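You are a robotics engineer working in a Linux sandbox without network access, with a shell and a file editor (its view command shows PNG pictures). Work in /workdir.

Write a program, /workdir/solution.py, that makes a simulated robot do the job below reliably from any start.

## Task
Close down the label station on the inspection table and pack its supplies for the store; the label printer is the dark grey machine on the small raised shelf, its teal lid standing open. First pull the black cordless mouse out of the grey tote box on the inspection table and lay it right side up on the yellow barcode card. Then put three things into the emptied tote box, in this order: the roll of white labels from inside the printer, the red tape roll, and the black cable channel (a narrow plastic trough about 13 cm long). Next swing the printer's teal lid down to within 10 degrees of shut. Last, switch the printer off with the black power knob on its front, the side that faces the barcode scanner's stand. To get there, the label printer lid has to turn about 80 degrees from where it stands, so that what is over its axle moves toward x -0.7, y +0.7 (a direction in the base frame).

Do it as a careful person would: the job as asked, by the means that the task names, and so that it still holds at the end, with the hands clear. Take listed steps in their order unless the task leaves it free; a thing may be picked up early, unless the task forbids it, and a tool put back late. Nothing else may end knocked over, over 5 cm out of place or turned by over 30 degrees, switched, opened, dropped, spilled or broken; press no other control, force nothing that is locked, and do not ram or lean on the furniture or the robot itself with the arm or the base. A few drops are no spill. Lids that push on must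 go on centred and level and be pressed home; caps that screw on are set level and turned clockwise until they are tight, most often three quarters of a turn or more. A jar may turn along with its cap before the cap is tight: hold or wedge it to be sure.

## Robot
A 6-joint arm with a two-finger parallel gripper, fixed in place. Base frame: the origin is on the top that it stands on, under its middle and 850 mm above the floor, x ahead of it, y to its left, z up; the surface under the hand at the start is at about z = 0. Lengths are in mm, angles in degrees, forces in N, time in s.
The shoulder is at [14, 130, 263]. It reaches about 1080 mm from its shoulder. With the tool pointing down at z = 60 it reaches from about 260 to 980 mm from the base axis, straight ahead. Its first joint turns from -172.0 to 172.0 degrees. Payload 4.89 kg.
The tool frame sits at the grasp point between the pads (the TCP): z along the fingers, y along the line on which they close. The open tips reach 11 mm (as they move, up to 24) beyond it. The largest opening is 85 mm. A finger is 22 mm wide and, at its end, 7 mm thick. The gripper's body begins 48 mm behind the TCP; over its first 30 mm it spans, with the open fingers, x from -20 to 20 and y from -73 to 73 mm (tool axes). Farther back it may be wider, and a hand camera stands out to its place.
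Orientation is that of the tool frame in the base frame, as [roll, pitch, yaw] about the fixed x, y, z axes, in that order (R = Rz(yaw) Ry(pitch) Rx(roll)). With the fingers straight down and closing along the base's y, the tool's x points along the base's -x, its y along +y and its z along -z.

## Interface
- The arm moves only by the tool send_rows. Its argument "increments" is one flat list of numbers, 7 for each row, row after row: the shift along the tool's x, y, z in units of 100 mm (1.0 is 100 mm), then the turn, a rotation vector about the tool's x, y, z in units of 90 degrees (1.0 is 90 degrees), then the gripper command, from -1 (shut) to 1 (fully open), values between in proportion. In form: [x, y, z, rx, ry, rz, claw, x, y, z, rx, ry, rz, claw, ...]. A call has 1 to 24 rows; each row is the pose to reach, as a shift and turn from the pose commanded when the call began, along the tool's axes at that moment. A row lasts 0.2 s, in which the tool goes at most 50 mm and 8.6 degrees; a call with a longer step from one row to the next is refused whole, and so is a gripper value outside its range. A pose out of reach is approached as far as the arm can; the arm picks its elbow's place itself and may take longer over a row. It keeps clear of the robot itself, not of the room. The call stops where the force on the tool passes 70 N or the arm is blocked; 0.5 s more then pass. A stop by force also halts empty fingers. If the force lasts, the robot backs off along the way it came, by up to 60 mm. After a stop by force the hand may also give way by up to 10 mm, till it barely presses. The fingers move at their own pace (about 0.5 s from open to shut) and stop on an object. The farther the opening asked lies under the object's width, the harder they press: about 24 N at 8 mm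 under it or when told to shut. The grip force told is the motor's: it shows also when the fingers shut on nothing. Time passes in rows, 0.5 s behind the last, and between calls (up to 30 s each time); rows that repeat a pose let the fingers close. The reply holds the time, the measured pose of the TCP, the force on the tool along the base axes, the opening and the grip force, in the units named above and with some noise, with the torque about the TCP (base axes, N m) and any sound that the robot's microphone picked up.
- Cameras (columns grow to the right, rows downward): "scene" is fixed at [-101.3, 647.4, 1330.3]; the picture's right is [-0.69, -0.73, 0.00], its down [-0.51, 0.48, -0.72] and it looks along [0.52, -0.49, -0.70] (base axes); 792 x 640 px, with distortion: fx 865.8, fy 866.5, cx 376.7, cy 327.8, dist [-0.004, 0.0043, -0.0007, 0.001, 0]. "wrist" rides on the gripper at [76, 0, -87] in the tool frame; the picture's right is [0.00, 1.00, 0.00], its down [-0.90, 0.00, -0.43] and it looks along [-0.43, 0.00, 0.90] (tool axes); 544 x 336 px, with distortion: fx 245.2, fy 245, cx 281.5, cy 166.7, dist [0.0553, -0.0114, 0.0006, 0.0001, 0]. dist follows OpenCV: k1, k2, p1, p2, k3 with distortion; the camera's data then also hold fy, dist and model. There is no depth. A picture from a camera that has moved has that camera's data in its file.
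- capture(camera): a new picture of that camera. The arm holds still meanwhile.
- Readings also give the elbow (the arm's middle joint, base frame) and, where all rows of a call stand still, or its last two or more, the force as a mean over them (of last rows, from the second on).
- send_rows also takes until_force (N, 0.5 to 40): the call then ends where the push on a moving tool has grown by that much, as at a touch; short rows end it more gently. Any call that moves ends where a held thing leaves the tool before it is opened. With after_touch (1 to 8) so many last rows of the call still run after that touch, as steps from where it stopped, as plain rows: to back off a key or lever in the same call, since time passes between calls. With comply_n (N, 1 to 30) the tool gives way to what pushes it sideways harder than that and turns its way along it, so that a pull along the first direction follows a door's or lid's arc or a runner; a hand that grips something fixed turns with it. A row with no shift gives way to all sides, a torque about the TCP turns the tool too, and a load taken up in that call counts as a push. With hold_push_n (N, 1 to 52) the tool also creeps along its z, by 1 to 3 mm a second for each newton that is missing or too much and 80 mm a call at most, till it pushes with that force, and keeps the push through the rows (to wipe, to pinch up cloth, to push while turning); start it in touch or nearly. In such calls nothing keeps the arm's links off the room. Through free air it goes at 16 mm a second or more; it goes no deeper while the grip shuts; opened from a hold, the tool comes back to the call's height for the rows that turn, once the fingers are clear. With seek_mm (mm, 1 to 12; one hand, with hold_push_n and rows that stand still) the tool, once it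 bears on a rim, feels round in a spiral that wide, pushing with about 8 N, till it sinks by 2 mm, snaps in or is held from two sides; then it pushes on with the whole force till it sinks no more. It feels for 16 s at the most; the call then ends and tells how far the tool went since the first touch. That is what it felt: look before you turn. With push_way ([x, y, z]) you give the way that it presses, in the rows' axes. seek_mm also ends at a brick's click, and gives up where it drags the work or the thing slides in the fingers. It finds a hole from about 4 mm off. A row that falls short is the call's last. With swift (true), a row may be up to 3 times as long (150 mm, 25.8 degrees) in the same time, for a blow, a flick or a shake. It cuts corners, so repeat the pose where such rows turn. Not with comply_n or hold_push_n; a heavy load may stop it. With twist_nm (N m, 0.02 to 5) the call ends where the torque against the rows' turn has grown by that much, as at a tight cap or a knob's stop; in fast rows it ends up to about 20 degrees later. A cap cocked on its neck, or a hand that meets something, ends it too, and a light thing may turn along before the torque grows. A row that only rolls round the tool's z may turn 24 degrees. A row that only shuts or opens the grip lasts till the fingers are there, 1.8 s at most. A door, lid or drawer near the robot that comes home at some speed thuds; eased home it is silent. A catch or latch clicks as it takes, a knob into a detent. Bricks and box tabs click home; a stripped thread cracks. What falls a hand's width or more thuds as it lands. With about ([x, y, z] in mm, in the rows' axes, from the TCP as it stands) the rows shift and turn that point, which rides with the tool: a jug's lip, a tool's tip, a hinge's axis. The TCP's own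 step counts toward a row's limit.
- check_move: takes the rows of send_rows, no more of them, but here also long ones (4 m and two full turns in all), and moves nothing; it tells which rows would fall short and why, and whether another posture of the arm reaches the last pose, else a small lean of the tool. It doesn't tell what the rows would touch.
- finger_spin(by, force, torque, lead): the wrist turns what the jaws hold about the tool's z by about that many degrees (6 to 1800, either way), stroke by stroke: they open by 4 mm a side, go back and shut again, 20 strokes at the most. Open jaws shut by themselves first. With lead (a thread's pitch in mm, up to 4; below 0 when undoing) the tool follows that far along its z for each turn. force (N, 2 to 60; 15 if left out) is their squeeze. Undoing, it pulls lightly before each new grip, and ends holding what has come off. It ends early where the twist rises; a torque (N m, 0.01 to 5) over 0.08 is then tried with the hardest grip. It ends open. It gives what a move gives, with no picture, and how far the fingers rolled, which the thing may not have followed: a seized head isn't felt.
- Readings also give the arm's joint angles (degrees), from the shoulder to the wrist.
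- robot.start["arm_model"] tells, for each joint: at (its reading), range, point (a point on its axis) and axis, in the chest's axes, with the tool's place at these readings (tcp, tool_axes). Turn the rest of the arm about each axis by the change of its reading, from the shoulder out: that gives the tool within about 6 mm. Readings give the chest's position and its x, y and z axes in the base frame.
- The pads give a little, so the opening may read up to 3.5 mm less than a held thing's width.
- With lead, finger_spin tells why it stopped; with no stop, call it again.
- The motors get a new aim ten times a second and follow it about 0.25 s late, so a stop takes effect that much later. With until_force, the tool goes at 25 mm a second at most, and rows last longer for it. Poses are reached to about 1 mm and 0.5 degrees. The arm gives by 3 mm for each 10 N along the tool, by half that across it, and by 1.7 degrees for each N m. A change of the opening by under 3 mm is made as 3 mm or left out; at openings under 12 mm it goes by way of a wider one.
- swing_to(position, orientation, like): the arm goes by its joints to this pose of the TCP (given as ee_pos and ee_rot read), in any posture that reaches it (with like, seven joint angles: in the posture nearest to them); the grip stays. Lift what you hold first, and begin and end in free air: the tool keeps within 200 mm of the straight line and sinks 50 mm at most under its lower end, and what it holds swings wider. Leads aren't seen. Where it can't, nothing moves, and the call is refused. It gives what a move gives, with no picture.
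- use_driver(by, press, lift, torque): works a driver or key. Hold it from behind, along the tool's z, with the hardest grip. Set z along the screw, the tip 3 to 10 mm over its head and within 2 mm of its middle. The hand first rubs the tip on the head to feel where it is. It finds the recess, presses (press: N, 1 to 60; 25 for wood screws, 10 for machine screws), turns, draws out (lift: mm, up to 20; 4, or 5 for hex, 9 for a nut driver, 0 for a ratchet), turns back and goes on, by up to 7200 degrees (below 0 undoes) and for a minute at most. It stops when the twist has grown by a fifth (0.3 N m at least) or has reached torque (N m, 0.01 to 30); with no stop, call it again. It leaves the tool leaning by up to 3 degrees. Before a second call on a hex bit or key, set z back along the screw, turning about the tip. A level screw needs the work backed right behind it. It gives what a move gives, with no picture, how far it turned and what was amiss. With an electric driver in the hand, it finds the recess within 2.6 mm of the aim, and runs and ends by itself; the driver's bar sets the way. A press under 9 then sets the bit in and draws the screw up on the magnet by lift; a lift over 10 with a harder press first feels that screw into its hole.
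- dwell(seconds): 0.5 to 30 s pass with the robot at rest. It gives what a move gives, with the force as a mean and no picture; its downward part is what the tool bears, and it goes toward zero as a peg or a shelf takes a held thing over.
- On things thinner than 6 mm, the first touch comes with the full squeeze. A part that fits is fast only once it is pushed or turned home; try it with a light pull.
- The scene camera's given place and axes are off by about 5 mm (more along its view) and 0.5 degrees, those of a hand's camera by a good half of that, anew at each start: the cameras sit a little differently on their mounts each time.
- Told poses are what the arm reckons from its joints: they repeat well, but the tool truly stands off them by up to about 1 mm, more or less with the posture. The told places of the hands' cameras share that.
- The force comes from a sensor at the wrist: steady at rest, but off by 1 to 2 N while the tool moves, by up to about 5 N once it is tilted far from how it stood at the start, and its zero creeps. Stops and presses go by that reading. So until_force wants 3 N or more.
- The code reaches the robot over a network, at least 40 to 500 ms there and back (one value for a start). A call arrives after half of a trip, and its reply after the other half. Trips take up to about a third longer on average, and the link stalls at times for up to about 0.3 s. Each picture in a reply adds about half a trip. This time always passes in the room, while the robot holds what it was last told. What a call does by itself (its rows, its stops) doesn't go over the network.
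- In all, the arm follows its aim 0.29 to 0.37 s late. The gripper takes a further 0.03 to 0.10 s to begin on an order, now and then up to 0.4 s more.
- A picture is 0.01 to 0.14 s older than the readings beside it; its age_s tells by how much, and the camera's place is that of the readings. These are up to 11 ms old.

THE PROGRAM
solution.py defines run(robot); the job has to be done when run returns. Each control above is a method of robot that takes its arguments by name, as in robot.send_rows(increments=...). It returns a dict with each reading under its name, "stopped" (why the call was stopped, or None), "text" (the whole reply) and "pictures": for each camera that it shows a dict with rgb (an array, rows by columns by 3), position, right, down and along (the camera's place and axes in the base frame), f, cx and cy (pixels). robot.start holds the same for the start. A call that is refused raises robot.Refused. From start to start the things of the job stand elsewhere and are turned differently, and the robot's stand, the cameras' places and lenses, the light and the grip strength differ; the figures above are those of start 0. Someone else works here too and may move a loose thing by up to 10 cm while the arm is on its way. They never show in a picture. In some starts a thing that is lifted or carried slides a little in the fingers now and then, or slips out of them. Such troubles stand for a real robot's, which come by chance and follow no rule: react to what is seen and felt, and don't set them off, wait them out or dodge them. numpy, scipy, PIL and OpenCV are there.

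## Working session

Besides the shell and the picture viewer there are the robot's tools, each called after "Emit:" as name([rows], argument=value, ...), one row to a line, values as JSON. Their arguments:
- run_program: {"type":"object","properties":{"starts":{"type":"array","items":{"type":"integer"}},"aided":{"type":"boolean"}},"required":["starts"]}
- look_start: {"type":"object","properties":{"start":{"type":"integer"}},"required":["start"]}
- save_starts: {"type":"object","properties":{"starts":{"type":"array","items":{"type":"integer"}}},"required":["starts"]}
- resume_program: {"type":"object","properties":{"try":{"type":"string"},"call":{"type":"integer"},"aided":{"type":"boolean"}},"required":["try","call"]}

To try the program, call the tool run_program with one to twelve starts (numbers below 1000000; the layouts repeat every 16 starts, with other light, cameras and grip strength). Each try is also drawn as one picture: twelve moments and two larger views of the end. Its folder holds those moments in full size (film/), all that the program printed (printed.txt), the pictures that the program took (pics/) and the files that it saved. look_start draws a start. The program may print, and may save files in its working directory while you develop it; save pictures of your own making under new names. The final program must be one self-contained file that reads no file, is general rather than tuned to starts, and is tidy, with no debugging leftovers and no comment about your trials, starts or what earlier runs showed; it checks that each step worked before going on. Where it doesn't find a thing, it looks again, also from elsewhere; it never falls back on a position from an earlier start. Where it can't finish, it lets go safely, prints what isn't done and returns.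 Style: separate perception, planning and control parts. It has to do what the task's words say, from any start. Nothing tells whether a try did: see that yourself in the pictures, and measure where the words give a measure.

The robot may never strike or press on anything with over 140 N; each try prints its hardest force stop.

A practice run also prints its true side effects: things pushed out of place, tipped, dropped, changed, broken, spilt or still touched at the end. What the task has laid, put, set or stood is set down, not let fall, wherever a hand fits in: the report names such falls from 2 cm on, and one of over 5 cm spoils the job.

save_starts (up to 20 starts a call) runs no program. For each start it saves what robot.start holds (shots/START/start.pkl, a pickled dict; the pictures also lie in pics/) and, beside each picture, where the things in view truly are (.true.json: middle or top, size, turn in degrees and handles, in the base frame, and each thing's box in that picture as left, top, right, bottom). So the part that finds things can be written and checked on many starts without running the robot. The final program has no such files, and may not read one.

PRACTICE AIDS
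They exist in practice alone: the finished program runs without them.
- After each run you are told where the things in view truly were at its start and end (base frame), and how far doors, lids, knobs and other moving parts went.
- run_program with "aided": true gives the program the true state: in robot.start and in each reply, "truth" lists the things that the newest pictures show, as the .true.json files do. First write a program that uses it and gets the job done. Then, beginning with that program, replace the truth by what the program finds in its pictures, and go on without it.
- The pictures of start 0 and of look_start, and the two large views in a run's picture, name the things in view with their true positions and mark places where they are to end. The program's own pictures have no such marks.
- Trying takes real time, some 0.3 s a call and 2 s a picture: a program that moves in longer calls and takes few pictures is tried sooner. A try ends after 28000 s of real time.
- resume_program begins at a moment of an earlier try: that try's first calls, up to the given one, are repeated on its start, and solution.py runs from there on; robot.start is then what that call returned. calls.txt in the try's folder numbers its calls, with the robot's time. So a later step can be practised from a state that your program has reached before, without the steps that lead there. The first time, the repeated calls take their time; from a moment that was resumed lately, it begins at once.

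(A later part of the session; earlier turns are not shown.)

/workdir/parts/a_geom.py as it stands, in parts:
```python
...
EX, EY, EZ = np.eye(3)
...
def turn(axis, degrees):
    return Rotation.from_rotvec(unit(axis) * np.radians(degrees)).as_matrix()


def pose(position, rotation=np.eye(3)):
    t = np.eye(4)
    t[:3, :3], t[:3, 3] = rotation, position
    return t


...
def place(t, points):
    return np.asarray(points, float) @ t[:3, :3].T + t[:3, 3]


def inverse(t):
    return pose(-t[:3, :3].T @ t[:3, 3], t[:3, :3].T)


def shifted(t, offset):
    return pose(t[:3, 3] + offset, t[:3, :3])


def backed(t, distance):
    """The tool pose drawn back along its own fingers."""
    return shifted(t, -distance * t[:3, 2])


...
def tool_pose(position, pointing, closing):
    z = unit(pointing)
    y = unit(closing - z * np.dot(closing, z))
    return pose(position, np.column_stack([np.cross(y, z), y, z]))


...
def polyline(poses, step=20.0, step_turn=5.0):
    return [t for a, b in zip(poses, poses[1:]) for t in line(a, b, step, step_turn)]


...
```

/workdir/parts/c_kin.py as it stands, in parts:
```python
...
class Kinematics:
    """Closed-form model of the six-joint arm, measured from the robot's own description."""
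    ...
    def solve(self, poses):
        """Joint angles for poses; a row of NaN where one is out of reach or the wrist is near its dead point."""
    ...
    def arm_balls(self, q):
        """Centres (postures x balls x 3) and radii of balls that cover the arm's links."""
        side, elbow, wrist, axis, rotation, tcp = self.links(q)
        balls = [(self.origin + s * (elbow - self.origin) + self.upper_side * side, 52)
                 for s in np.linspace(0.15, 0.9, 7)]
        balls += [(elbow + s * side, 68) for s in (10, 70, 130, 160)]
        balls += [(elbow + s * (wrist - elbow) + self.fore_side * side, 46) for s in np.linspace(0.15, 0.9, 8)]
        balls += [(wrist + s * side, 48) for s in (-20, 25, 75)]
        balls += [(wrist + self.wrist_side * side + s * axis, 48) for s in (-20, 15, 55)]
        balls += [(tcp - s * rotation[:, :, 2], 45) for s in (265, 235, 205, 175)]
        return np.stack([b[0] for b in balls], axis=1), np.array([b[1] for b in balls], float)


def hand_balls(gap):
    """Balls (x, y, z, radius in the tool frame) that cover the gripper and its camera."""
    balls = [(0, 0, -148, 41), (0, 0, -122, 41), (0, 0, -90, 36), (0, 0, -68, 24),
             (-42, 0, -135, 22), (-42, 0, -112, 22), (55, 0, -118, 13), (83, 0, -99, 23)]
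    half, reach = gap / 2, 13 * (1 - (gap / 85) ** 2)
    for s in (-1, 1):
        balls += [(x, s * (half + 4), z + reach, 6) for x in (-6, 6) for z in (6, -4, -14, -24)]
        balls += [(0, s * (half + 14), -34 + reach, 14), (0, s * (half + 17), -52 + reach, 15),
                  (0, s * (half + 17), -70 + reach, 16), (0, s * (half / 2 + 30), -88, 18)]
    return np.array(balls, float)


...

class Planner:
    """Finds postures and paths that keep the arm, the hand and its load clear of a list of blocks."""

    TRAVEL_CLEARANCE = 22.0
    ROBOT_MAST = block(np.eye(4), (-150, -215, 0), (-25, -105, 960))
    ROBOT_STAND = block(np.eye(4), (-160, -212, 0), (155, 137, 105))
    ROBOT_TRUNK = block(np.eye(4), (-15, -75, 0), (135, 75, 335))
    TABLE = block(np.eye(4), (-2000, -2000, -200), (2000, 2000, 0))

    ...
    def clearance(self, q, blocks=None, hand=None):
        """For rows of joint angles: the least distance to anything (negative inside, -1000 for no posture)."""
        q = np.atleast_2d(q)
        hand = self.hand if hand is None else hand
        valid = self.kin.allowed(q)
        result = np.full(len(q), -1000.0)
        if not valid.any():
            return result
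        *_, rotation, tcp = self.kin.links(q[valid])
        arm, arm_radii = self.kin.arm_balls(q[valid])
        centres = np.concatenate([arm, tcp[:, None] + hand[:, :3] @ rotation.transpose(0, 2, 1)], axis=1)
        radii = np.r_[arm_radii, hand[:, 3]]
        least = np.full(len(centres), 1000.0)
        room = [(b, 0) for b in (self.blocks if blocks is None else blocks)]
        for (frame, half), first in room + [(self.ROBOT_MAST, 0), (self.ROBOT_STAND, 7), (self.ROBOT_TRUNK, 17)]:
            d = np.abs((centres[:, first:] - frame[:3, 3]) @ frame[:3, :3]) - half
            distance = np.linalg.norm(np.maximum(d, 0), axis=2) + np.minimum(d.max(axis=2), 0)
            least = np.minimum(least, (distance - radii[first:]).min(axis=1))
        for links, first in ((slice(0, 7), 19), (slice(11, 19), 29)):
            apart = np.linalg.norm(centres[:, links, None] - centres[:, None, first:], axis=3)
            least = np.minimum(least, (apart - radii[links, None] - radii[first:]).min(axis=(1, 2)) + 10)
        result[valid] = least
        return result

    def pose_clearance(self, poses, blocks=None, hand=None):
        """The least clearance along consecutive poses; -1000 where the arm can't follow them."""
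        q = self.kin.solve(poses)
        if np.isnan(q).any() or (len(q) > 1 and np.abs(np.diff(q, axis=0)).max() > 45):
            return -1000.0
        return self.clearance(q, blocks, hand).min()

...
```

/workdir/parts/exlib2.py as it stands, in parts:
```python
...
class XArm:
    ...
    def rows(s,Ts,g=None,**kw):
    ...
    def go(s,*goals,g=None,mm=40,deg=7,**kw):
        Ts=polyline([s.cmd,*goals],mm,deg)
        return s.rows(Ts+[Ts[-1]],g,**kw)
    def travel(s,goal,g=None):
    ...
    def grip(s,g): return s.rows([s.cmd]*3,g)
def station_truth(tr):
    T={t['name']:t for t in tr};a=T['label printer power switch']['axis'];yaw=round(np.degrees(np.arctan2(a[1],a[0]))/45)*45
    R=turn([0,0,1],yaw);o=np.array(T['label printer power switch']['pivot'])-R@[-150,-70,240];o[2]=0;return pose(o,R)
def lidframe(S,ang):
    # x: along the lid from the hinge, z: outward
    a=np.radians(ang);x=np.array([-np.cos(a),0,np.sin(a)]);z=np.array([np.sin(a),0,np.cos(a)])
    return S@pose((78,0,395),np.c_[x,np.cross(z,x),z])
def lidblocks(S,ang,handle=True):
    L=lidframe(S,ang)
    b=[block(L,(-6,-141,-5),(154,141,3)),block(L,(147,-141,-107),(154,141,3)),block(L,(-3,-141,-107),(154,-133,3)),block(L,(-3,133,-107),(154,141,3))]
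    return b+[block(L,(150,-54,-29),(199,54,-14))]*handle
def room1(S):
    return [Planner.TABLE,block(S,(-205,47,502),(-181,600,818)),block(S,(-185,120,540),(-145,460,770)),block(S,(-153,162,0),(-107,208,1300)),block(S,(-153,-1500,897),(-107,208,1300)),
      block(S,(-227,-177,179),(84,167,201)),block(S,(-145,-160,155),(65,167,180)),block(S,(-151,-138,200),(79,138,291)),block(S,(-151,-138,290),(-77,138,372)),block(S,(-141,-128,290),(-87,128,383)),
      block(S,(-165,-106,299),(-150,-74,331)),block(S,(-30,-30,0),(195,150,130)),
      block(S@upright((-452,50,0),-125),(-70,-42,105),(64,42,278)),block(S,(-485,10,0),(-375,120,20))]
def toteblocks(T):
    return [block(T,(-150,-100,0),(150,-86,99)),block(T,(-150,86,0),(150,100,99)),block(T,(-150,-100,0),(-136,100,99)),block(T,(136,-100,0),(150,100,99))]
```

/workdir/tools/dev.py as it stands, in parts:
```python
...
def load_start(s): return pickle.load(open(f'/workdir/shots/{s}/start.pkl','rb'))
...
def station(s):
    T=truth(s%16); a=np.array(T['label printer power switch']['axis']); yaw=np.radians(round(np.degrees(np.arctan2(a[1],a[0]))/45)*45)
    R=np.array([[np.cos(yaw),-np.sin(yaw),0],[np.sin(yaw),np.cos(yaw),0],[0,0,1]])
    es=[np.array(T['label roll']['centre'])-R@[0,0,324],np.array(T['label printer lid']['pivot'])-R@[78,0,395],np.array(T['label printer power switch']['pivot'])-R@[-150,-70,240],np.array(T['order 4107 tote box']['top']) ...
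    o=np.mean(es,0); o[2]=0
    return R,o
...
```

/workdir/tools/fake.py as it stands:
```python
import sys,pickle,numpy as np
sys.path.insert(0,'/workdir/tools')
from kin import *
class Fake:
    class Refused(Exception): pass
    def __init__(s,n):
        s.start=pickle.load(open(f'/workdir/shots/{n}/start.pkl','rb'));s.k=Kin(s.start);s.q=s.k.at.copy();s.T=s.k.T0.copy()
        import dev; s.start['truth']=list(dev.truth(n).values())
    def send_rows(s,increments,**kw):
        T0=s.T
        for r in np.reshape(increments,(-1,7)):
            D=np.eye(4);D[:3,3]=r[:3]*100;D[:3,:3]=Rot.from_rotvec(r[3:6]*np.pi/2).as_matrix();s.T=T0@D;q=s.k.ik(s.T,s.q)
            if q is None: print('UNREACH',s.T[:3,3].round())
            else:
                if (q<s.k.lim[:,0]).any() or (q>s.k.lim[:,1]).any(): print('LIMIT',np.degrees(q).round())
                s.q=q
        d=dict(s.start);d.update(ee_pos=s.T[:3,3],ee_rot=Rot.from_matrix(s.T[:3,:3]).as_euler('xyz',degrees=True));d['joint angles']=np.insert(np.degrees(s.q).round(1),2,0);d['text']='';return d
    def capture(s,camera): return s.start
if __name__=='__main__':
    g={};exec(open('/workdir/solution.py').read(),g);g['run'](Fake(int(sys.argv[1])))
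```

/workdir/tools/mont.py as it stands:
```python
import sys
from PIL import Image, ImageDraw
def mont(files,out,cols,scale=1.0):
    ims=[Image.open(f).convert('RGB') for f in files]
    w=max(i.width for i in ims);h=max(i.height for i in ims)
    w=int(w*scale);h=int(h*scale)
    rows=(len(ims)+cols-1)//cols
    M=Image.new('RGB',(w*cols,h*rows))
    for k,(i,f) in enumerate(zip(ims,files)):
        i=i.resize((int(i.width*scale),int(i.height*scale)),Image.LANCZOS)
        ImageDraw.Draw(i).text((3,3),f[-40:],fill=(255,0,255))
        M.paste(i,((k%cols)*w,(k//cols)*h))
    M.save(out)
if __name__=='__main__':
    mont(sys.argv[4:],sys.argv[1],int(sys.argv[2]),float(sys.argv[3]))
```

View /workdir/view/a.png

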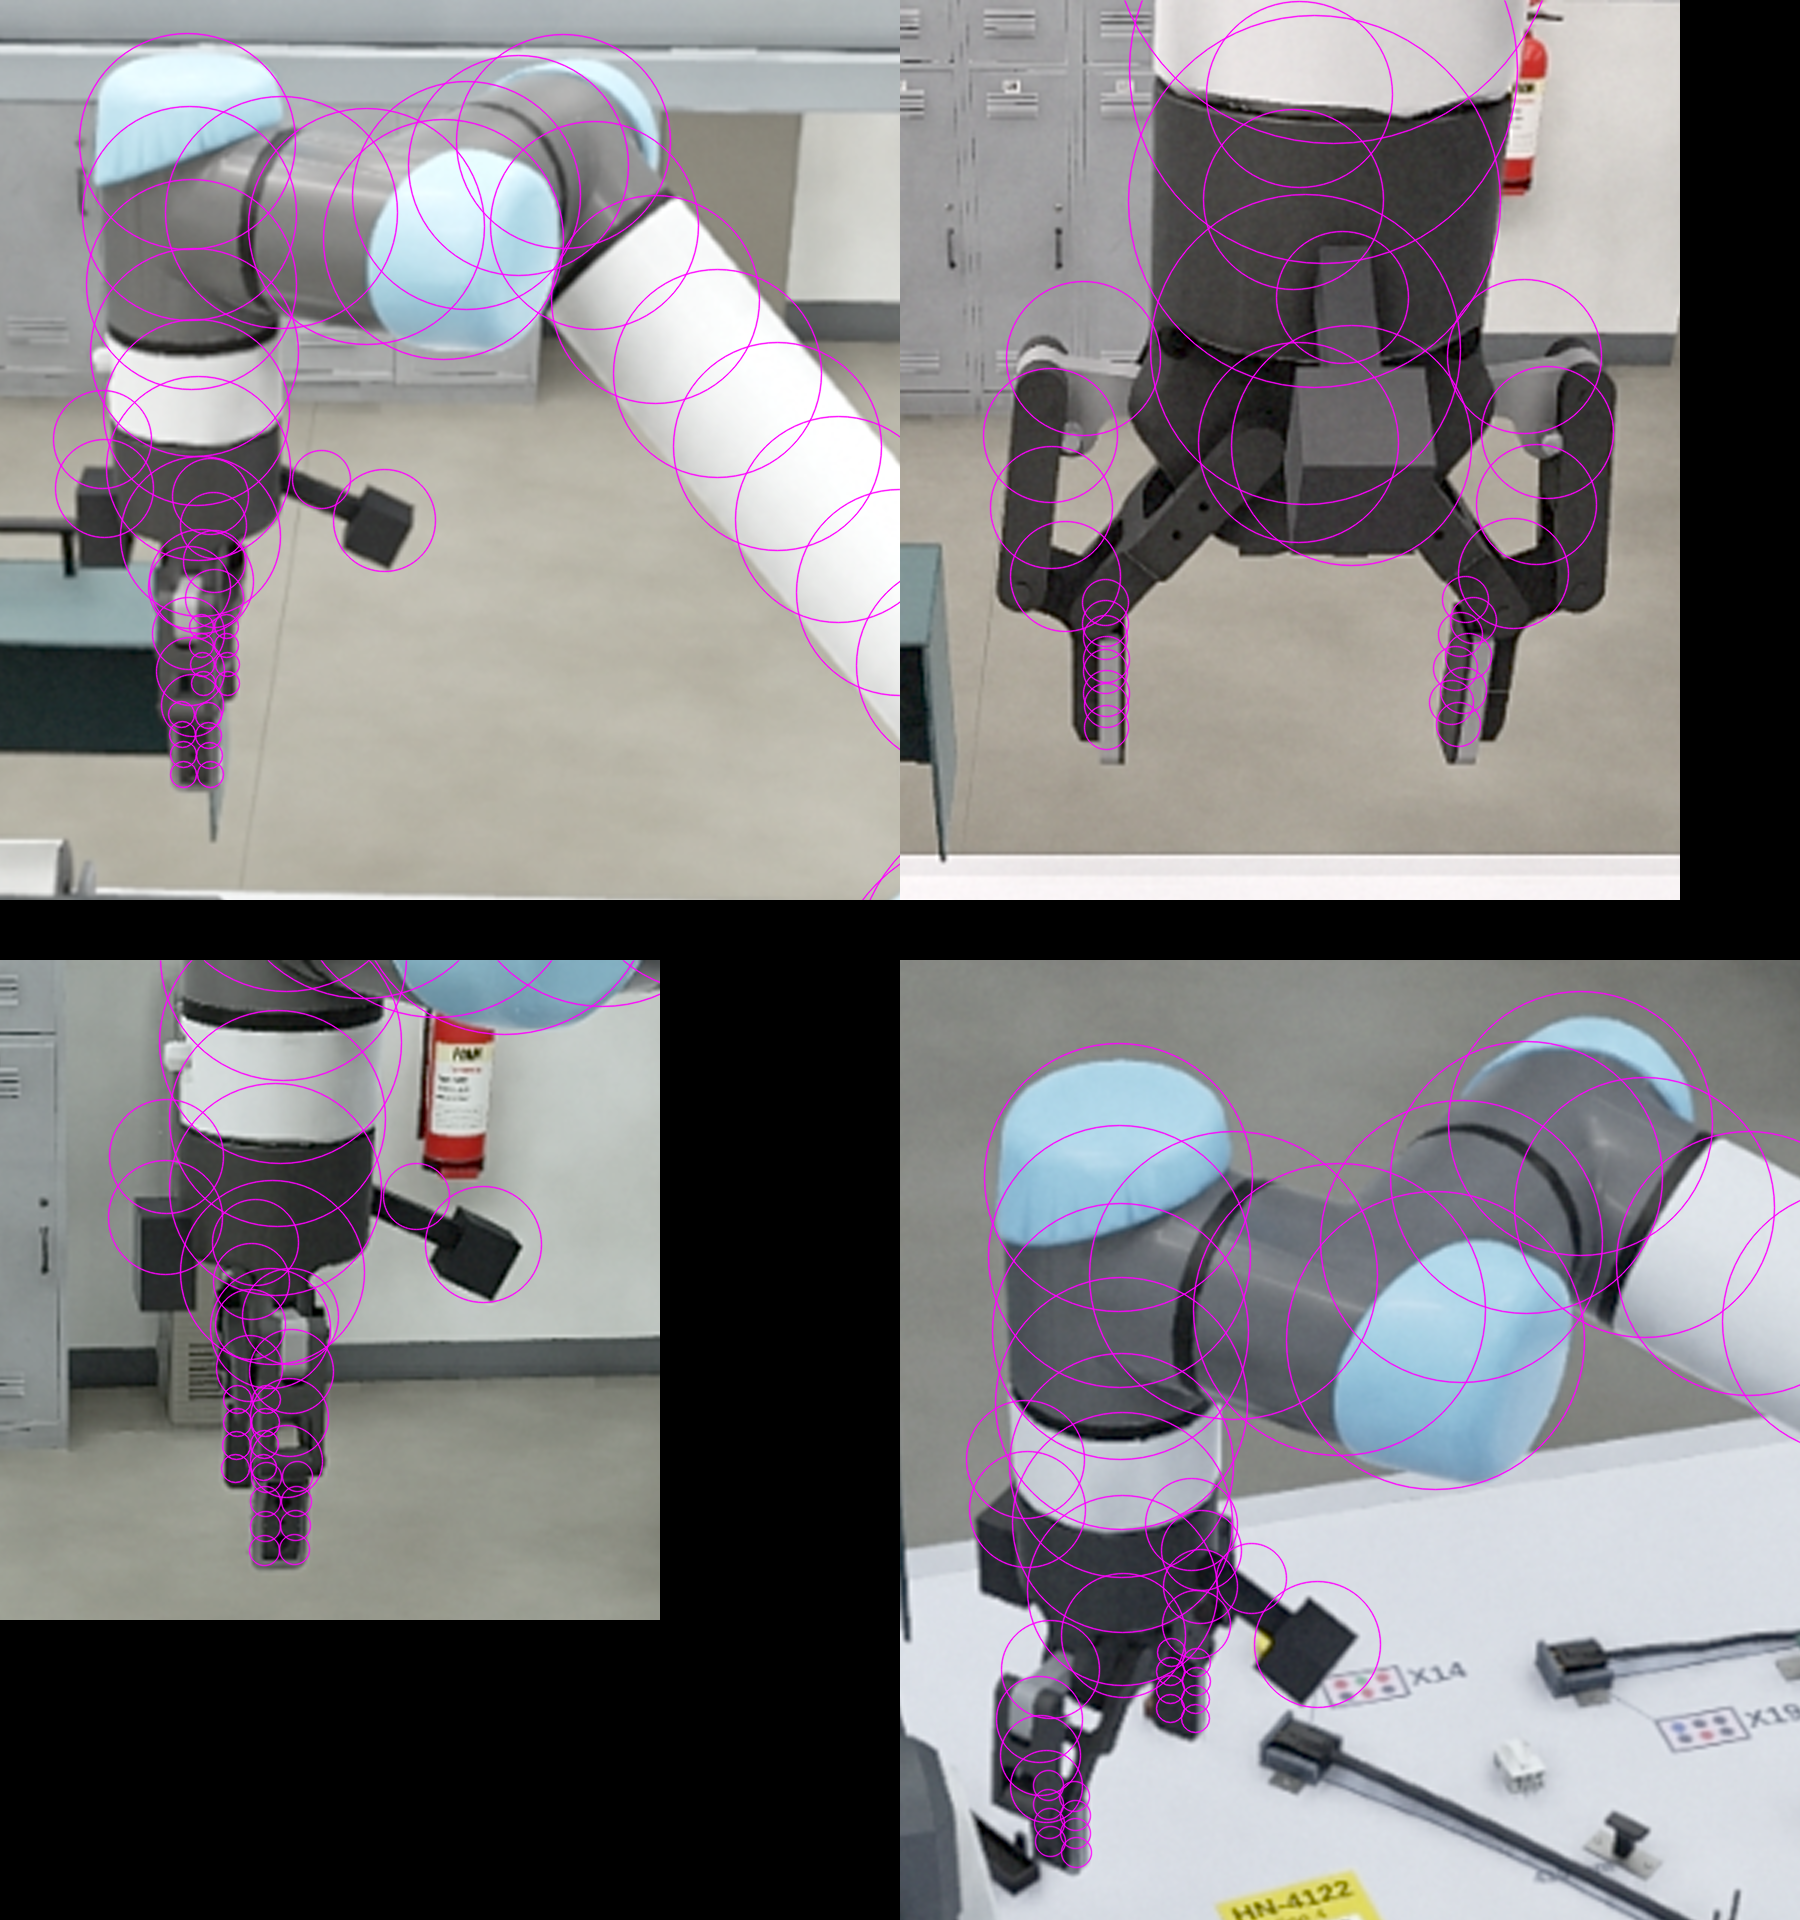

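```bash
cd /workdir; python3 - <<'E'
import re
s=open('parts/c_kin.py').read()
old=s[s.index('def hand_balls'):s.index('class Planner')]
new='''def tip_reach(gap):
    """How far the finger tips stand beyond the TCP at an opening."""
    return 11 + 13 * np.sqrt(max(0.0, 1 - gap / 85))


def hand_balls(gap, fingers=True):
    """Balls (x, y, z, radius in the tool frame) that cover the gripper and its camera."""
    balls = [(0, 0, -150, 41), (0, 0, -128, 41), (0, 0, -108, 40), (0, 0, -78, 27), (55, 0, -113, 11), (83, 0, -97, 21)]
    balls += [(-46, y, z, 13) for y in (-10, 10) for z in (-112, -97, -83)]
    half, tip = gap / 2, tip_reach(gap)
    for s in (-1, 1):
        balls += [(0, s * (half + 18), tip - 46, 15), (0, s * (0.7 * half + 31), tip - 66, 16),
                  (0, s * (0.35 * half + 46), -76, 17), (0, s * (0.5 * half + 8), -56, 21)]
        if fingers:
            balls += [(x, s * (half + 3.5), tip - 4, 4.5) for x in (-7, 0, 7)]
            balls += [(x, s * (half + 7), tip - back, 7.5) for x in (-4, 4) for back in (13, 23, 33)]
    return np.array(balls, float)


def block(frame, low, high, rounding=0.0):
    """An obstacle: the pose of a box's middle, its half sizes and the radius of its edges."""
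    low, high = np.array(low, float), np.array(high, float)
    return frame @ pose((low + high) / 2), (high - low) / 2 - rounding, rounding


'''
s=s.replace(old,new)
s=s.replace("for (frame, half), first in room","for (frame, half, rounding), first in room").replace("np.minimum(d.max(axis=2), 0)\n","np.minimum(d.max(axis=2), 0) - rounding\n")
s=s.replace("(wrist + s * side, 48) for s in (-20, 25, 75)","(wrist + s * side, 44) for s in (-20, 5, 30, 60, 90)").replace("(wrist + self.wrist_side * side + s * axis, 48) for s in (-20, 15, 55)","(wrist + self.wrist_side * side + s * axis, 45) for s in (-22, 5, 35, 65)")
s=s.replace("(tcp - s * rotation[:, :, 2], 45) for s in (265, 235, 205, 175)","(tcp - s * rotation[:, :, 2], 43) for s in (268, 245, 220, 195, 172)")
s=s.replace("((slice(0, 7), 19), (slice(11, 19), 29))","((slice(0, 7), 19), (slice(11, 19), 36))")
open('parts/c_kin.py','w').write(s)
s=open('parts/exlib2.py').read()
s=s.replace("block(S,(-151,-138,290),(-77,138,372)),block(S,(-141,-128,290),(-87,128,383))","block(S,(-151,-138,280),(-79,138,381),12)")
open('parts/exlib2.py','w').write(s)
E
cat > /tmp/t.py <<'E'
import sys; sys.path.insert(0,'/workdir/tools')
import dev
exec(''.join(open('/workdir/parts/'+f).read() for f in('a_geom.py','c_kin.py','exlib2.py')))
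np.set_printoptions(precision=0,suppress=True,linewidth=200)
W=[]
for s in (0,1,2,4,7):
    st=dev.load_start(s);R,o=dev.station(s);S=pose(o,R);K=Kinematics(st);P=Planner(K)
    P.blocks=room1(S)+lidblocks(S,85);W.append((S,K,P))
def TP(u,v,z,th,lean,roll=0):
    return tool_pose((u,v,z),[np.sin(np.radians(th)),0,-np.cos(np.radians(th))],-EY)@pose((0,0,0),turn(EX,lean)@turn(EZ,roll))
print(TP(0,0,0,30,8)[:3,:3].round(2).tolist())
H=hand_balls(80)
for (u,z) in((-4,350),(0,354),(5,356)):
  for lean in(0,4,8):
    print(u,z,lean,[ (th,round(min(P.pose_clearance([S@TP(u,0,z,th,lean)],hand=H) for S,K,P in W))) for th in(27,30,33,36,39,42)])
E
python3 /tmp/t.py
```

```text
[[0.87, 0.07, 0.5], [0.0, -0.99, 0.14], [0.5, -0.12, -0.86]]
-4 350 0 [(27, -9), (30, -5), (33, 0), (36, -4), (39, -8), (42, -13)]
-4 350 4 [(27, 3), (30, 5), (33, 0), (36, -5), (39, -9), (42, -14)]
-4 350 8 [(27, 7), (30, 4), (33, -1), (36, -6), (39, -10), (42, -15)]
0 354 0 [(27, -11), (30, -7), (33, -3), (36, 1), (39, -4), (42, -9)]
0 354 4 [(27, 1), (30, 7), (33, 5), (36, 0), (39, -5), (42, -10)]
0 354 8 [(27, 2), (30, 9), (33, 4), (36, -1), (39, -6), (42, -10)]
5 356 0 [(27, -13), (30, -10), (33, -6), (36, 0), (39, -1), (42, -6)]
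5 356 4 [(27, -4), (30, 4), (33, 8), (36, 3), (39, -2), (42, -6)]
5 356 8 [(27, -4), (30, 5), (33, 8), (36, 3), (39, -2), (42, -7)]
```

```bash
cd /workdir; cat > /tmp/t2.py <<'E'
exec(open('/tmp/t.py').read().split("print(TP")[0])
def rollballs(G):
    c=place(inverse(G),[0,0,324]);b=[]
    for y in(-22,0,22):
        for a in np.radians(np.arange(0,360,30)): b.append((c[0]+30*np.cos(a),y,c[2]+30*np.sin(a),10))
    return np.array(b)
def ev(x,detail=False):
    g=(x[0],0,x[1],x[2],x[3],0);w=[g,(x[4],0,x[5],x[6],x[7],0),(x[8],0,x[9],x[10],x[11],0),(x[12],x[13],x[14],x[15],x[16],0),(-200,-90,480,x[17],x[18],0)]
    Ts=[TP(*a) for a in w];path=[Ts[0]]+polyline(Ts,14,5);rb=rollballs(Ts[0]);H=hand_balls(82);out=[]
    for S,K,P in W:
        q=K.solve([S@t for t in path]);c=P.clearance(q,hand=H)
        c2=P.clearance(q[3:],hand=rb,blocks=P.blocks);c[3:]=np.minimum(c[3:],c2);out.append(c)
    out=np.maximum(np.array(out),-60).min(0)
    if detail: return out,w
    pen=max(0,np.hypot(x[0]+13*np.sin(np.radians(x[2])),x[1]-324-13*np.cos(np.radians(x[2])))-20)*3+max(0,x[3]-6)*2+max(0,abs(x[4]-x[0])-.5*(x[5]-x[1]))*2+max(0,x[1]+20-x[5])
    return 4*np.log(np.mean(np.exp(-out/4)))+pen
W=[W[0],W[2],W[4]]
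x=np.array([0,354,31,6, -6,380,40,6, -35,420,55,8, -100,-20,465,60,10, 55,15.])
rng=np.random.default_rng(0);f=ev(x);sg=4
for i in range(3500):
    y=x+rng.normal(size=len(x))*sg*(rng.random(len(x))<.25)*(1 if i<2000 else .4);g=ev(y)
    if g<f: x,f=y,g
print(f);o,w=ev(x,True);print(o);print(np.array(w))
E
time python3 /tmp/t2.py
```

```text
-14.482316868344304
[11. 12. 11. 10.  8.  6.  8. 12. 15. 16. 18. 20. 22. 25. 28. 26. 25. 24. 24. 23. 18. 24. 32. 39. 45. 46. 46. 46. 47. 48. 50. 53.]
[[ -17.    0.  352.   25.    5.    0.]
 [ -29.    0.  378.   47.    1.    0.]
 [ -58.    0.  409.   62.    3.    0.]
 [ -78.  -21.  486.   42.   55.    0.]
 [-200.  -90.  480.   68.   45.    0.]]
real	1m21.873s
user	1m21.969s
sys	0m0.065s
```

```bash
cd /workdir; cat > parts/ex2.py <<'E'
def TP(u,v,z,th,lean,roll=0):
    return tool_pose((u,v,z),[np.sin(np.radians(th)),0,-np.cos(np.radians(th))],-EY)@pose((0,0,0),turn(EX,lean)@turn(EZ,roll))
def run(robot):
    S=station_truth(robot.start['truth']);a=XArm(robot);T=S@pose((-260,-285,0))
    base=room1(S)+toteblocks(T);a.pl.blocks=base+lidblocks(S,85)
    def cap(*cams):
        for c in cams:
            r=robot.capture(camera=c)
        print('TRUTH',[(t['name'][-8:],place(inverse(S),t['centre']).round().tolist(),t.get('now',t.get('tilt'))) for t in r.get('truth',[]) if t['name'][:5]=='label'])
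    w=[S@TP(*x) for x in[(-14,0,353,26,5),(-27,0,379,45,2),(-56,0,411,60,4),(-85,-20,470,52,40),(-200,-90,480,60,40)]]
    print('path clear',a.pl.clearance(a.kin.solve(polyline(w))).round())
    a.travel(w[4],g=82);cap('wrist');a.go(w[3],w[2],mm=20,deg=5);cap('wrist');a.go(w[1],mm=8,deg=3,until_force=8);cap('wrist','scene');a.go(w[0],mm=5,deg=3,until_force=8);cap('wrist','scene')
    a.grip(0);cap('wrist');a.go(w[1],mm=5,deg=3,until_force=15);cap('wrist','scene');a.go(w[2],w[3],w[4],mm=15,deg=4);cap('wrist','scene')
    G=T@tool_pose((60,0,70),-EZ,-EY)
    a.travel(shifted(G,130*EZ));cap('wrist');a.go(shifted(G,20*EZ));a.go(shifted(G,-15*EZ),mm=3,until_force=6);a.grip(85);cap('wrist');a.go(shifted(G,200*EZ));cap('wrist')
    def lidpose(al,th,lean=25,depth=0):
        bar=place(inverse(S)@lidframe(S,al),[191.5,0,-21.4]);z=np.array([np.sin(np.radians(th)),0,-np.cos(np.radians(th))])
        t=tool_pose(bar,z,np.cross(z,EY))
        return S@backed(t@pose((0,0,0),turn(EY,lean)),10-depth)
    print(lidpose(85,32)[:3,:3].round(2).tolist())
    a.pl.hand=hand_balls(40)
    for al,th in((85,32),(60,42),(40,52),(25,60),(12,65)):
        print(al,a.kin.solve(lidpose(al,th)).round(),a.pl.clearance(a.kin.solve(lidpose(al,th)),base+lidblocks(S,al,False)).round())
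    a.travel(backed(lidpose(85,32),60),g=40);cap('wrist');a.go(lidpose(85,32),mm=6,until_force=8);a.grip(20);cap('wrist','scene')
    for a0,a1,t0,t1 in((85,60,32,42),(60,40,42,52),(40,25,52,60)):
        a.rows([lidpose(x,y) for x,y in zip(np.linspace(a0,a1,12),np.linspace(t0,t1,12))],until_force=25);a.grip(36);robot.dwell(seconds=1.5);cap('wrist','scene');a.grip(20)
    a.grip(30);a.go(backed(a.cmd,60));cap('wrist','scene')
    a.pl.blocks=base+lidblocks(S,25);a.pl.hand=hand_balls(0)
    def push(al):
        return S@backed(tool_pose(place(inverse(S)@lidframe(S,al),[125,-70,0]),[.3,.15,-1],EY),24)
    a.travel(shifted(push(25),25*EZ),g=0);a.rows([push(x) for x in np.linspace(27,-3,22)],until_force=15);cap('wrist','scene');a.go(shifted(a.cmd,50*EZ));cap('wrist','scene')
    a.pl.blocks=base+lidblocks(S,0);a.pl.hand=hand_balls(30)
    def knob(k,tau=38,out=0):
        b=np.array([0,-np.sin(np.radians(k)),np.cos(np.radians(k))]);c,s=np.cos(np.radians(tau)),np.sin(np.radians(tau));z=c*EX-s*b
        corner=np.array([-163.,-70,240])+2*b
        return S@backed(tool_pose(corner-23.5*z-11*(s*EX+c*b),z,np.cross(b,EX)),out)
    a.travel(knob(45,out=60),g=28);cap('wrist');a.go(knob(45),mm=5,until_force=6);cap('wrist');a.grip(0);cap('wrist','scene')
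    for k0 in(45,22.5,0,-22.5):
        a.rows([knob(k) for k in np.linspace(k0,k0-22.5,7)]+[knob(k0-22.5)]*2);cap('wrist')
    cap('scene');a.grip(25);a.go(backed(a.cmd,60));cap('wrist','scene')
E
cat parts/a_geom.py parts/c_kin.py parts/exlib2.py parts/ex2.py > solution.py; sed -i 's/^    def capture/    def dwell(s,seconds): return s.start\n    def capture/' tools/fake.py; python3 tools/fake.py 0 | grep -v '^TRUTH\|^ t '
```

```text
path clear [12. 12. 12.  5.  1.  8. 15. 16. 28. 36. 30. 28. 32. 38. 43. 44. 45. 49.
 56. 63. 67. 71. 77.]
goal q [  -2.    5.  117.  189.   89. -160.] clear [23. 77.]
goal q [ -18.   10.  118.  128.   90. -153.] clear [77. 43.]
[[0.48, 0.6, 0.64], [0.8, -0.6, -0.04], [0.36, 0.53, -0.77]]
85 [[ -9.  34.  41. 115.  86. 120.]] [14.]
60 [[ -3.  23.  68. 139.  95. 120.]] [19.]
40 [[  1.  20.  85. 160. 103. 117.]] [-4.]
25 [[  4.  23.  93. 177. 109. 114.]] [1.]
12 [[  6.  27.  98. 190. 112. 111.]] [1.]
goal q [-10.  30.  41. 111.  86. 120.] clear [89. 10.]
goal q [nan nan nan nan nan nan] clear [   30. -1000.]
goal q [  8.  28. 126. 216. 112.  63.] clear [-1. 42.]
```

```bash
cd /workdir; sed -i 's/t=tool_pose(bar,z,np.cross(z,EY))/t=tool_pose(bar,z,-np.cross(z,EY))/; s/turn(EY,lean)),10-depth/turn(EY,-lean)),10-depth/; s/\[125,-70,0\]/[125,70,0]/; s/(-27,0,379,45,2),(-56,0,411,60,4)/(-28,0,378,47,2),(-58,0,409,62,4)/' parts/ex2.py; cat parts/a_geom.py parts/c_kin.py parts/exlib2.py parts/ex2.py > solution.py; python3 tools/fake.py 0 | grep -v '^TRUTH\|^ t '
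```

```text
path clear [12. 11. 10.  8.  6.  6. 10. 12. 15. 24. 33. 29. 27. 31. 38. 43. 44. 45.
 49. 56. 63. 67. 71. 77.]
goal q [  -2.    5.  117.  189.   89. -160.] clear [23. 77.]
goal q [ -18.   10.  118.  128.   90. -153.] clear [77. 43.]
[[-0.48, -0.6, 0.64], [-0.8, 0.6, -0.04], [-0.36, -0.53, -0.77]]
85 [[ -9.  34.  41. 115.  86. -60.]] [14.]
60 [[ -3.  23.  68. 139.  95. -60.]] [19.]
40 [[  1.  20.  85. 160. 103. -63.]] [23.]
25 [[  4.  23.  93. 177. 109. -66.]] [22.]
12 [[  6.  27.  98. 190. 112. -69.]] [1.]
goal q [-10.  30.  41. 111.  86. -60.] clear [89. 10.]
goal q [ -8.  27.  56. 101.  93.  35.] clear [30. 13.]
goal q [  8.  28. 126. 216. 112.  63.] clear [38. 42.]
```

Emit:
run_program(starts=[0], aided=true)

```text
start 0: the program ran to its end; ended at 118 s after 82 calls; force stops 0; side effects: none; picture: runs/004_start0/film.png
truly, at the start (base frame, mm): cordless mouse middle [516.0, 21.0, 21.0], turned 135.0 degrees; route card middle [456.0, -289.0, 0.0], turned -36.0 degrees; label roll middle [902.0, 39.0, 324.0], turned -135.0 degrees; order 4107 tote box top [516.0, 21.0, 4.0], turned 135.0 degrees; tape roll middle [600.0, -198.0, 10.0], turned 146.0 degrees; label printer lid middle [927.0, 13.0, 493.0], turned to 85.0 degrees (shut 0.0, open 85.0); label printer power switch middle [738.0, 104.0, 240.0], turned to 90.0 degrees (shut 0.0, open 90.0)
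truly, at the end (base frame, mm): cordless mouse middle [510.0, 27.0, 21.0], turned 135.0 degrees; route card middle [456.0, -289.0, 0.0], turned -36.0 degrees; label roll middle [569.0, -33.0, 44.0], turned -135.0 degrees; label printer lid middle [885.0, 56.0, 362.0], turned to -0.0 degrees (shut 0.0, open 85.0); label printer power switch middle [738.0, 104.0, 240.0], turned to -0.0 degrees (shut 0.0, open 90.0); label printer print button middle [727.0, 86.0, 315.0], slid to -0.0 (shut 0.0, open 5.0); barcode scanner middle [617.0, 394.0, 194.0], turned -170.0 degrees; tote box middle [516.0, 21.0, 50.0], turned 135.0 degrees; parts bin middle [969.0, 21.0, 55.0], turned -125.0 degrees; scanner cord middle [500.0, 427.0, 10.0]
truly, parts that move: label printer lid turns from 0 (shut) to 85 (open) degrees: 85 at the start, -0 to 85 on the way, -0 at the end; label printer power switch turns from 0 (shut) to 90 (open) degrees: 90 at the start, -0 to 90 on the way, -0 at the end; label printer print button slides from 0 (shut) to 5 (open) mm: -0 at the start, -0 to -0 on the way, -0 at the end; grey holder clamp turns from 0 (shut) to 90 (open) degrees: 0 at the start, 0 to 0 on the way, 0 at the end
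.1  0.4  0.2] 0.8 F [-0.3, 0.3, 1.5] M [-0.06, 0.19, 0.07] gap 27.9 0.0 q [  6.  34. 119. 215. 110.  62.] fk [0.5 0.1] None []
TRUTH [('bel roll', [-185.0, -286.0, 44.0], 44), ('nter lid', [-24.0, 1.0, 362.0], -0.0), ('r switch', [-162.0, -69.0, 240.0], 90.0), ('t button', [-157.0, -90.0, 315.0], -0.0)]
 t 103.3 err [-1.3  1.3  1.5] 0.7 F [1.7, 2.2, 3.6] M [-0.12, 0.09, 0.13] gap 8.7 24.3 q [  6.  34. 119. 215. 110.  62.] fk [0.4 0.1] None []
TRUTH [('bel roll', [-185.0, -286.0, 44.0], 44), ('nter lid', [-24.0, 1.0, 362.0], -0.0), ('r switch', [-162.0, -69.0, 240.0], 89.6), ('t button', [-157.0, -90.0, 315.0], -0.0)]
 t 106.2 err [-1.1  1.6  1.4] 0.5 F [3.5, 2.8, 2.1] M [0.01, 0.09, 0.11] gap 8.7 23.6 q [  9.  30. 114. 192. 120.  52.] fk [0.8 0. ] None []
TRUTH [('bel roll', [-185.0, -286.0, 44.0], 44), ('nter lid', [-24.0, 1.0, 362.0], -0.0), ('r switch', [-162.0, -69.0, 240.0], 67.3), ('t button', [-157.0, -90.0, 315.0], -0.0)]
 t 109.0 err [-0.8  1.7  1.7] 0.5 F [4.2, 2.2, 3.4] M [0.05, 0.07, 0.15] gap 8.7 23.3 q [ 13.  31. 106. 170. 132.  45.] fk [0.4 0.1] None []
TRUTH [('bel roll', [-185.0, -286.0, 44.0], 44), ('nter lid', [-24.0, 1.0, 362.0], -0.0), ('r switch', [-162.0, -69.0, 240.0], 44.7), ('t button', [-157.0, -90.0, 315.0], -0.0)]
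 t 111.7 err [-0.7  2.   1.2] 0.4 F [4.8, 2.3, 3.2] M [0.24, 0.15, 0.11] gap 8.7 24.1 q [ 16.  34.  97. 148. 143.  42.] fk [0.9 0. ] None []
TRUTH [('bel roll', [-185.0, -286.0, 44.0], 44), ('nter lid', [-24.0, 1.0, 362.0], -0.0), ('r switch', [-162.0, -69.0, 240.0], 22.3), ('t button', [-157.0, -90.0, 315.0], -0.0)]
 t 114.4 err [-0.5  2.2  1.4] 0.4 F [6.8, 3.3, 1.7] M [0.37, -0.17, 0.08] gap 8.7 23.8 q [ 18.  38.  88. 122. 154.  43.] fk [0.4 0. ] None []
TRUTH [('bel roll', [-185.0, -286.0, 44.0], 44), ('nter lid', [-24.0, 1.0, 362.0], -0.0), ('r switch', [-162.0, -69.0, 240.0], -0.0), ('t button', [-157.0, -90.0, 315.0], -0.0)]
TRUTH [('nter lid', [-24.0, 1.0, 362.0], -0.0), ('r switch', [-162.0, -69.0, 240.0], -0.0), ('t button', [-157.0, -90.0, 315.0], -0.0)]
 t 116.8 err [-0.4  2.3  1.4] 0.4 F [-0.1, -1.1, 1.4] M [0.13, 0.01, 0.15] gap 24.8 0.1 q [ 18.  38.  88. 122. 154.  43.] fk [0.6 0.1] None []
 t 118.1 err [-1.4  0.3  0.9] 0.6 F [1.0, -1.2, 1.4] M [0.1, 0.06, 0.03] gap 24.8 0.1 q [ 22.  37.  84. 107. 153.  53.] fk [0.7 0.1] None []
TRUTH [('bel roll', [-185.0, -286.0, 44.0], 44), ('nter lid', [-24.0, 1.0, 362.0], -0.0), ('r switch', [-162.0, -69.0, 240.0], -0.0), ('t button', [-157.0, -90.0, 315.0], -0.0)]
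```

```bash
cd /workdir; sed -e "s/ q \[.*fk \[[^]]*\]//; s/('t button[^)]*)//; s/('r switch', [^]]*\],/(sw/; s/'nter lid', [^]]*\],/lid/; s/\.0\([],]\)/\1/g" runs/004_start0/printed.txt | grep -v '^ee_\|^joint\|^elbow\|^chest\|^moment\|^finger\|^grasp\|^contact\|^t:' | cut -c1-150 | head -78;  python3 tools/mont.py view/a.png 5 0.7 runs/004_start0/pics/*wrist.png
```

```text
path clear [12. 11. 10.  8.  6.  6. 10. 12. 15. 24. 33. 29. 27. 31. 38. 43. 44. 45.
 49. 56. 63. 67. 71. 77.]
goal q [  -2.    5.  117.  189.   89. -160.] clear [23. 77.]
 t 5.6 err [-0.3 -0.5  1. ] 0.2 F [-0.5, 1.4, 0.9] M [-0.14, 0.16, -0.14] gap 82.5 0.2 None []
 t 7.0 err [-0.2 -0.4  0.4] 0.2 F [-0.6, 1.2, 1] M [-0.1, 0.17, -0.1] gap 82.5 0.1 None []
TRUTH [('bel roll', [-0, 1, 324], 0), (lid 85.0), (sw 90.0), ]
 t 11.1 err [ 0.2 -0.3  1. ] 0.2 F [-0.1, 0, 1.2] M [-0.02, 0.1, 0.1] gap 82.5 0.1 None []
TRUTH [('bel roll', [-0, 1, 324], 0), (lid 85.0), (sw 90.0), ]
 t 14.0 err [-0.3 -0.2  0.2] 0.2 F [0.4, 0, 1] M [-0.02, 0.13, 0.06] gap 82.5 0.1 None []
TRUTH [('bel roll', [-0, 1, 324], 0), (lid 85.0), (sw 90.0), ]
 t 16.9 err [ 0.3 -0.3  0.1] 0.2 F [0.3, -0.1, 0.7] M [-0.02, 0.05, 0.06] gap 82.5 0.0 None []
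TRUTH [('bel roll', [-0, 1, 324], 0), (lid 85.0), (sw 90.0), ]
 t 18.8 err [ 0.2 -0.3  0.6] 0.2 F [0.3, -0.1, 0.2] M [-0.04, 0.03, 0.08] gap 61.7 23.1 None []
TRUTH [('bel roll', [-0, 1, 324], 0), (lid 85.0), (sw 90.0), ]
 t 21.5 err [-0.6 -0.1  0.8] 0.2 F [0.4, -0.5, -1.6] M [0.04, 0.1, 0.1] gap 61.7 23.8 None []
TRUTH [('bel roll', [-5, -1, 355], 21), (lid 85.0), (sw 90.0), ]
 t 27.4 err [-0.3 -0.3  0.4] 0.2 F [-0.9, 0.7, -1.1] M [-0.08, 0.18, -0.03] gap 61.7 24.0 None []
TRUTH [('bel roll', [-178, -71, 466], 42), (lid 85.0), (sw 90.0), ]
goal q [ -18.   10.  118.  128.   90. -153.] clear [77. 43.]
 t 31.1 err [-0.3 -0.3  0.3] 0.1 F [0.7, 0, -1.8] M [0, 0.11, 0.02] gap 60.1 23.9 None []
TRUTH [('bel roll', [-203, -286, 183], 19), (lid 85.0), (sw 90.0), ]
 t 33.1 err [0.4 0.3 0. ] 0.1 F [-0.1, 0.3, -1.4] M [-0.06, -0.01, 0.03] gap 60.1 24.1 None []
 t 36.1 err [ 0.7 -1.   6.3] 0.1 F [0.5, -0.2, -1.6] M [0.01, 0.08, 0.01] gap 60.1 23.7 stopped in row 12: the force on the tool changed by as much as
stopped in row 12: the force on the tool changed by as much as was asked; the commanded pose now lies on the row's line, as far along as the tool got
 t 37.7 err [ 0.  -0.1  0.1] 0.0 F [0.4, -0.4, 0.6] M [0.03, 0.07, 0.02] gap 85.2 0.1 None []
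TRUTH [('bel roll', [-185, -286, 44], 44), (lid 85.0), (sw 90.0), ]
 t 40.1 err [-0.4  0.5  0.4] 0.1 F [0.4, -0.1, 0.2] M [0.02, 0.07, 0.02] gap 85.2 0.1 None []
TRUTH [('bel roll', [-185, -286, 44], 44), (lid 85.0), (sw 90.0), ]
[[-0.48, -0.6, 0.64], [-0.8, 0.6, -0.04], [-0.36, -0.53, -0.77]]
85 [[ -9.  34.  41. 115.  86. -60.]] [14.]
60 [[ -3.  23.  68. 139.  95. -60.]] [19.]
40 [[  1.  20.  85. 160. 103. -63.]] [23.]
25 [[  4.  23.  93. 177. 109. -66.]] [22.]
12 [[  6.  27.  98. 190. 112. -69.]] [1.]
goal q [-10.  30.  41. 111.  86. -60.] clear [89. 10.]
 t 44.9 err [-0.2  0.9 -0.7] 0.3 F [0, 0.4, 0.2] M [-0.09, 0.06, 0.01] gap 40.0 0.1 None []
TRUTH [('bel roll', [-185, -286, 44], 44), (lid 85.0), (sw 90.0), ]
 t 48.4 err [-0.1  0.7 -0.2] 0.2 F [-0.3, 0.4, 0.4] M [-0.07, 0.06, 0.03] gap 40.0 0.1 None []
 t 50.0 err [-0.1  0.6 -0.2] 0.2 F [-0.3, 0.2, 0.8] M [-0.07, 0.11, 0.04] gap 20.1 0.0 None []
TRUTH [('bel roll', [-185, -286, 44], 44), (lid 85.0), (sw 90.0), ]
 t 54.7 err [-0.2  0.7 -0.2] 0.4 F [0.3, -0.5, 1.1] M [-0.06, 0.08, 0.04] gap 20.1 0.9 None []
 t 56.3 err [-0.2  0.7 -0.3] 0.4 F [0.1, -0.1, 0.6] M [-0.03, 0.11, 0.07] gap 36.0 0.1 None []
TRUTH [('bel roll', [-185, -286, 44], 44), (lid 61.3), (sw 90.0), ]
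 t 60.3 err [-0.2  0.7 -0.3] 0.4 F [-0.2, 0.2, 0.6] M [-0.05, 0.08, 0.06] gap 20.1 0.1 None []
 t 64.0 err [-0.2  0.3  0.1] 0.4 F [0.2, 0.1, 2.2] M [-0.06, 0.09, 0.01] gap 20.5 1.2 None []
 t 65.6 err [ 0.5  0.9 -0.2] 0.4 F [-0.1, 0, 0.9] M [-0.06, 0.12, 0.05] gap 36.3 0.0 None []
TRUTH [('bel roll', [-185, -286, 44], 44), (lid 41.4), (sw 90.0), ]
 t 69.6 err [ 0.5  0.9 -0.2] 0.4 F [-0.2, 0.2, 1] M [-0.06, 0.11, 0.05] gap 20.5 0.0 None []
 t 72.8 err [ 0.1  0.4 -0.3] 0.2 F [-0.4, -0.1, 2.7] M [-0.03, 0.13, 0.05] gap 20.8 0.5 None []
 t 74.4 err [ 0.1  0.4 -0.3] 0.2 F [-0.2, 0.4, 1.2] M [-0.04, 0.16, 0.05] gap 35.6 0.0 None []
TRUTH [('bel roll', [-185, -286, 44], 44), (lid 26.5), (sw 90.0)]
 t 78.4 err [ 0.1  0.3 -0.4] 0.2 F [0.1, 0.3, 1.5] M [-0.05, 0.14, 0.05] gap 20.1 0.4 None []
 t 79.8 err [ 0.1  0.3 -0.4] 0.2 F [-0.2, 0.2, 1.1] M [-0.03, 0.15, 0.08] gap 30.1 0.0 None []
 t 81.2 err [ 0.2  0.6 -0.6] 0.2 F [0.4, 0.2, 0.9] M [-0.05, 0.18, 0.06] gap 30.1 0.1 None []
TRUTH [('bel roll', [-185, -286, 44], 44), (lid 26.3), (sw 90.0)]
goal q [ -8.  27.  56. 101.  93.  35.] clear [30. 13.]
 t 86.3 err [ 0.2  1.  -0.4] 0.3 F [0.6, -0.3, 0.3] M [-0.01, 0.11, 0.04] gap 0.0 19.9 None []
 t 92.2 err [-0.1  0.5 10.5] 0.7 F [1, -0.5, 2.4] M [0.03, 0.05, 0.05] gap 0.0 19.1 stopped in row 22: the force on the tool changed by as much as was
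heard: click
stopped in row 22: the force on the tool changed by as much as was asked; the commanded pose now lies on the row's line, as far along as the tool got
TRUTH [('bel roll', [-185, -286, 44], 44), (lid -0.0), (sw 90.0), ]
 t 93.9 err [ 0.3 -0.1 -0.6] 0.8 F [0.4, -0.5, 0.4] M [0.03, 0.1, 0.04] gap 0.0 19.1 None []
TRUTH [('bel roll', [-185, -286, 44], 44), (lid -0.0), (sw 90.0), ]
goal q [  8.  28. 126. 216. 112.  63.] clear [48. 42.]
 t 97.9 err [-1.5  1.2  1.2] 0.8 F [-0.1, 0.1, 1.4] M [-0.05, 0.24, 0.09] gap 27.9 0.0 None []
TRUTH [('bel roll', [-185, -286, 44], 44), (lid -0.0), (sw 90.0), ]
 t 101.6 err [-2.1  0.4  0.2] 0.8 F [-0.3, 0.3, 1.5] M [-0.06, 0.19, 0.07] gap 27.9 0.0 None []
TRUTH [('bel roll', [-185, -286, 44], 44), (lid -0.0), (sw 90.0), ]
 t 103.3 err [-1.3  1.3  1.5] 0.7 F [1.7, 2.2, 3.6] M [-0.12, 0.09, 0.13] gap 8.7 24.3 None []
TRUTH [('bel roll', [-185, -286, 44], 44), (lid -0.0), (sw 89.6), ]
 t 106.2 err [-1.1  1.6  1.4] 0.5 F [3.5, 2.8, 2.1] M [0.01, 0.09, 0.11] gap 8.7 23.6 None []
TRUTH [('bel roll', [-185, -286, 44], 44), (lid -0.0), (sw 67.3), ]
 t 109.0 err [-0.8  1.7  1.7] 0.5 F [4.2, 2.2, 3.4] M [0.05, 0.07, 0.15] gap 8.7 23.3 None []
TRUTH [('bel roll', [-185, -286, 44], 44), (lid -0.0), (sw 44.7), ]
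 t 111.7 err [-0.7  2.   1.2] 0.4 F [4.8, 2.3, 3.2] M [0.24, 0.15, 0.11] gap 8.7 24.1 None []
TRUTH [('bel roll', [-185, -286, 44], 44), (lid -0.0), (sw 22.3), ]
 t 114.4 err [-0.5  2.2  1.4] 0.4 F [6.8, 3.3, 1.7] M [0.37, -0.17, 0.08] gap 8.7 23.8 None []
TRUTH [('bel roll', [-185, -286, 44], 44), (lid -0.0), (sw -0.0), ]
```

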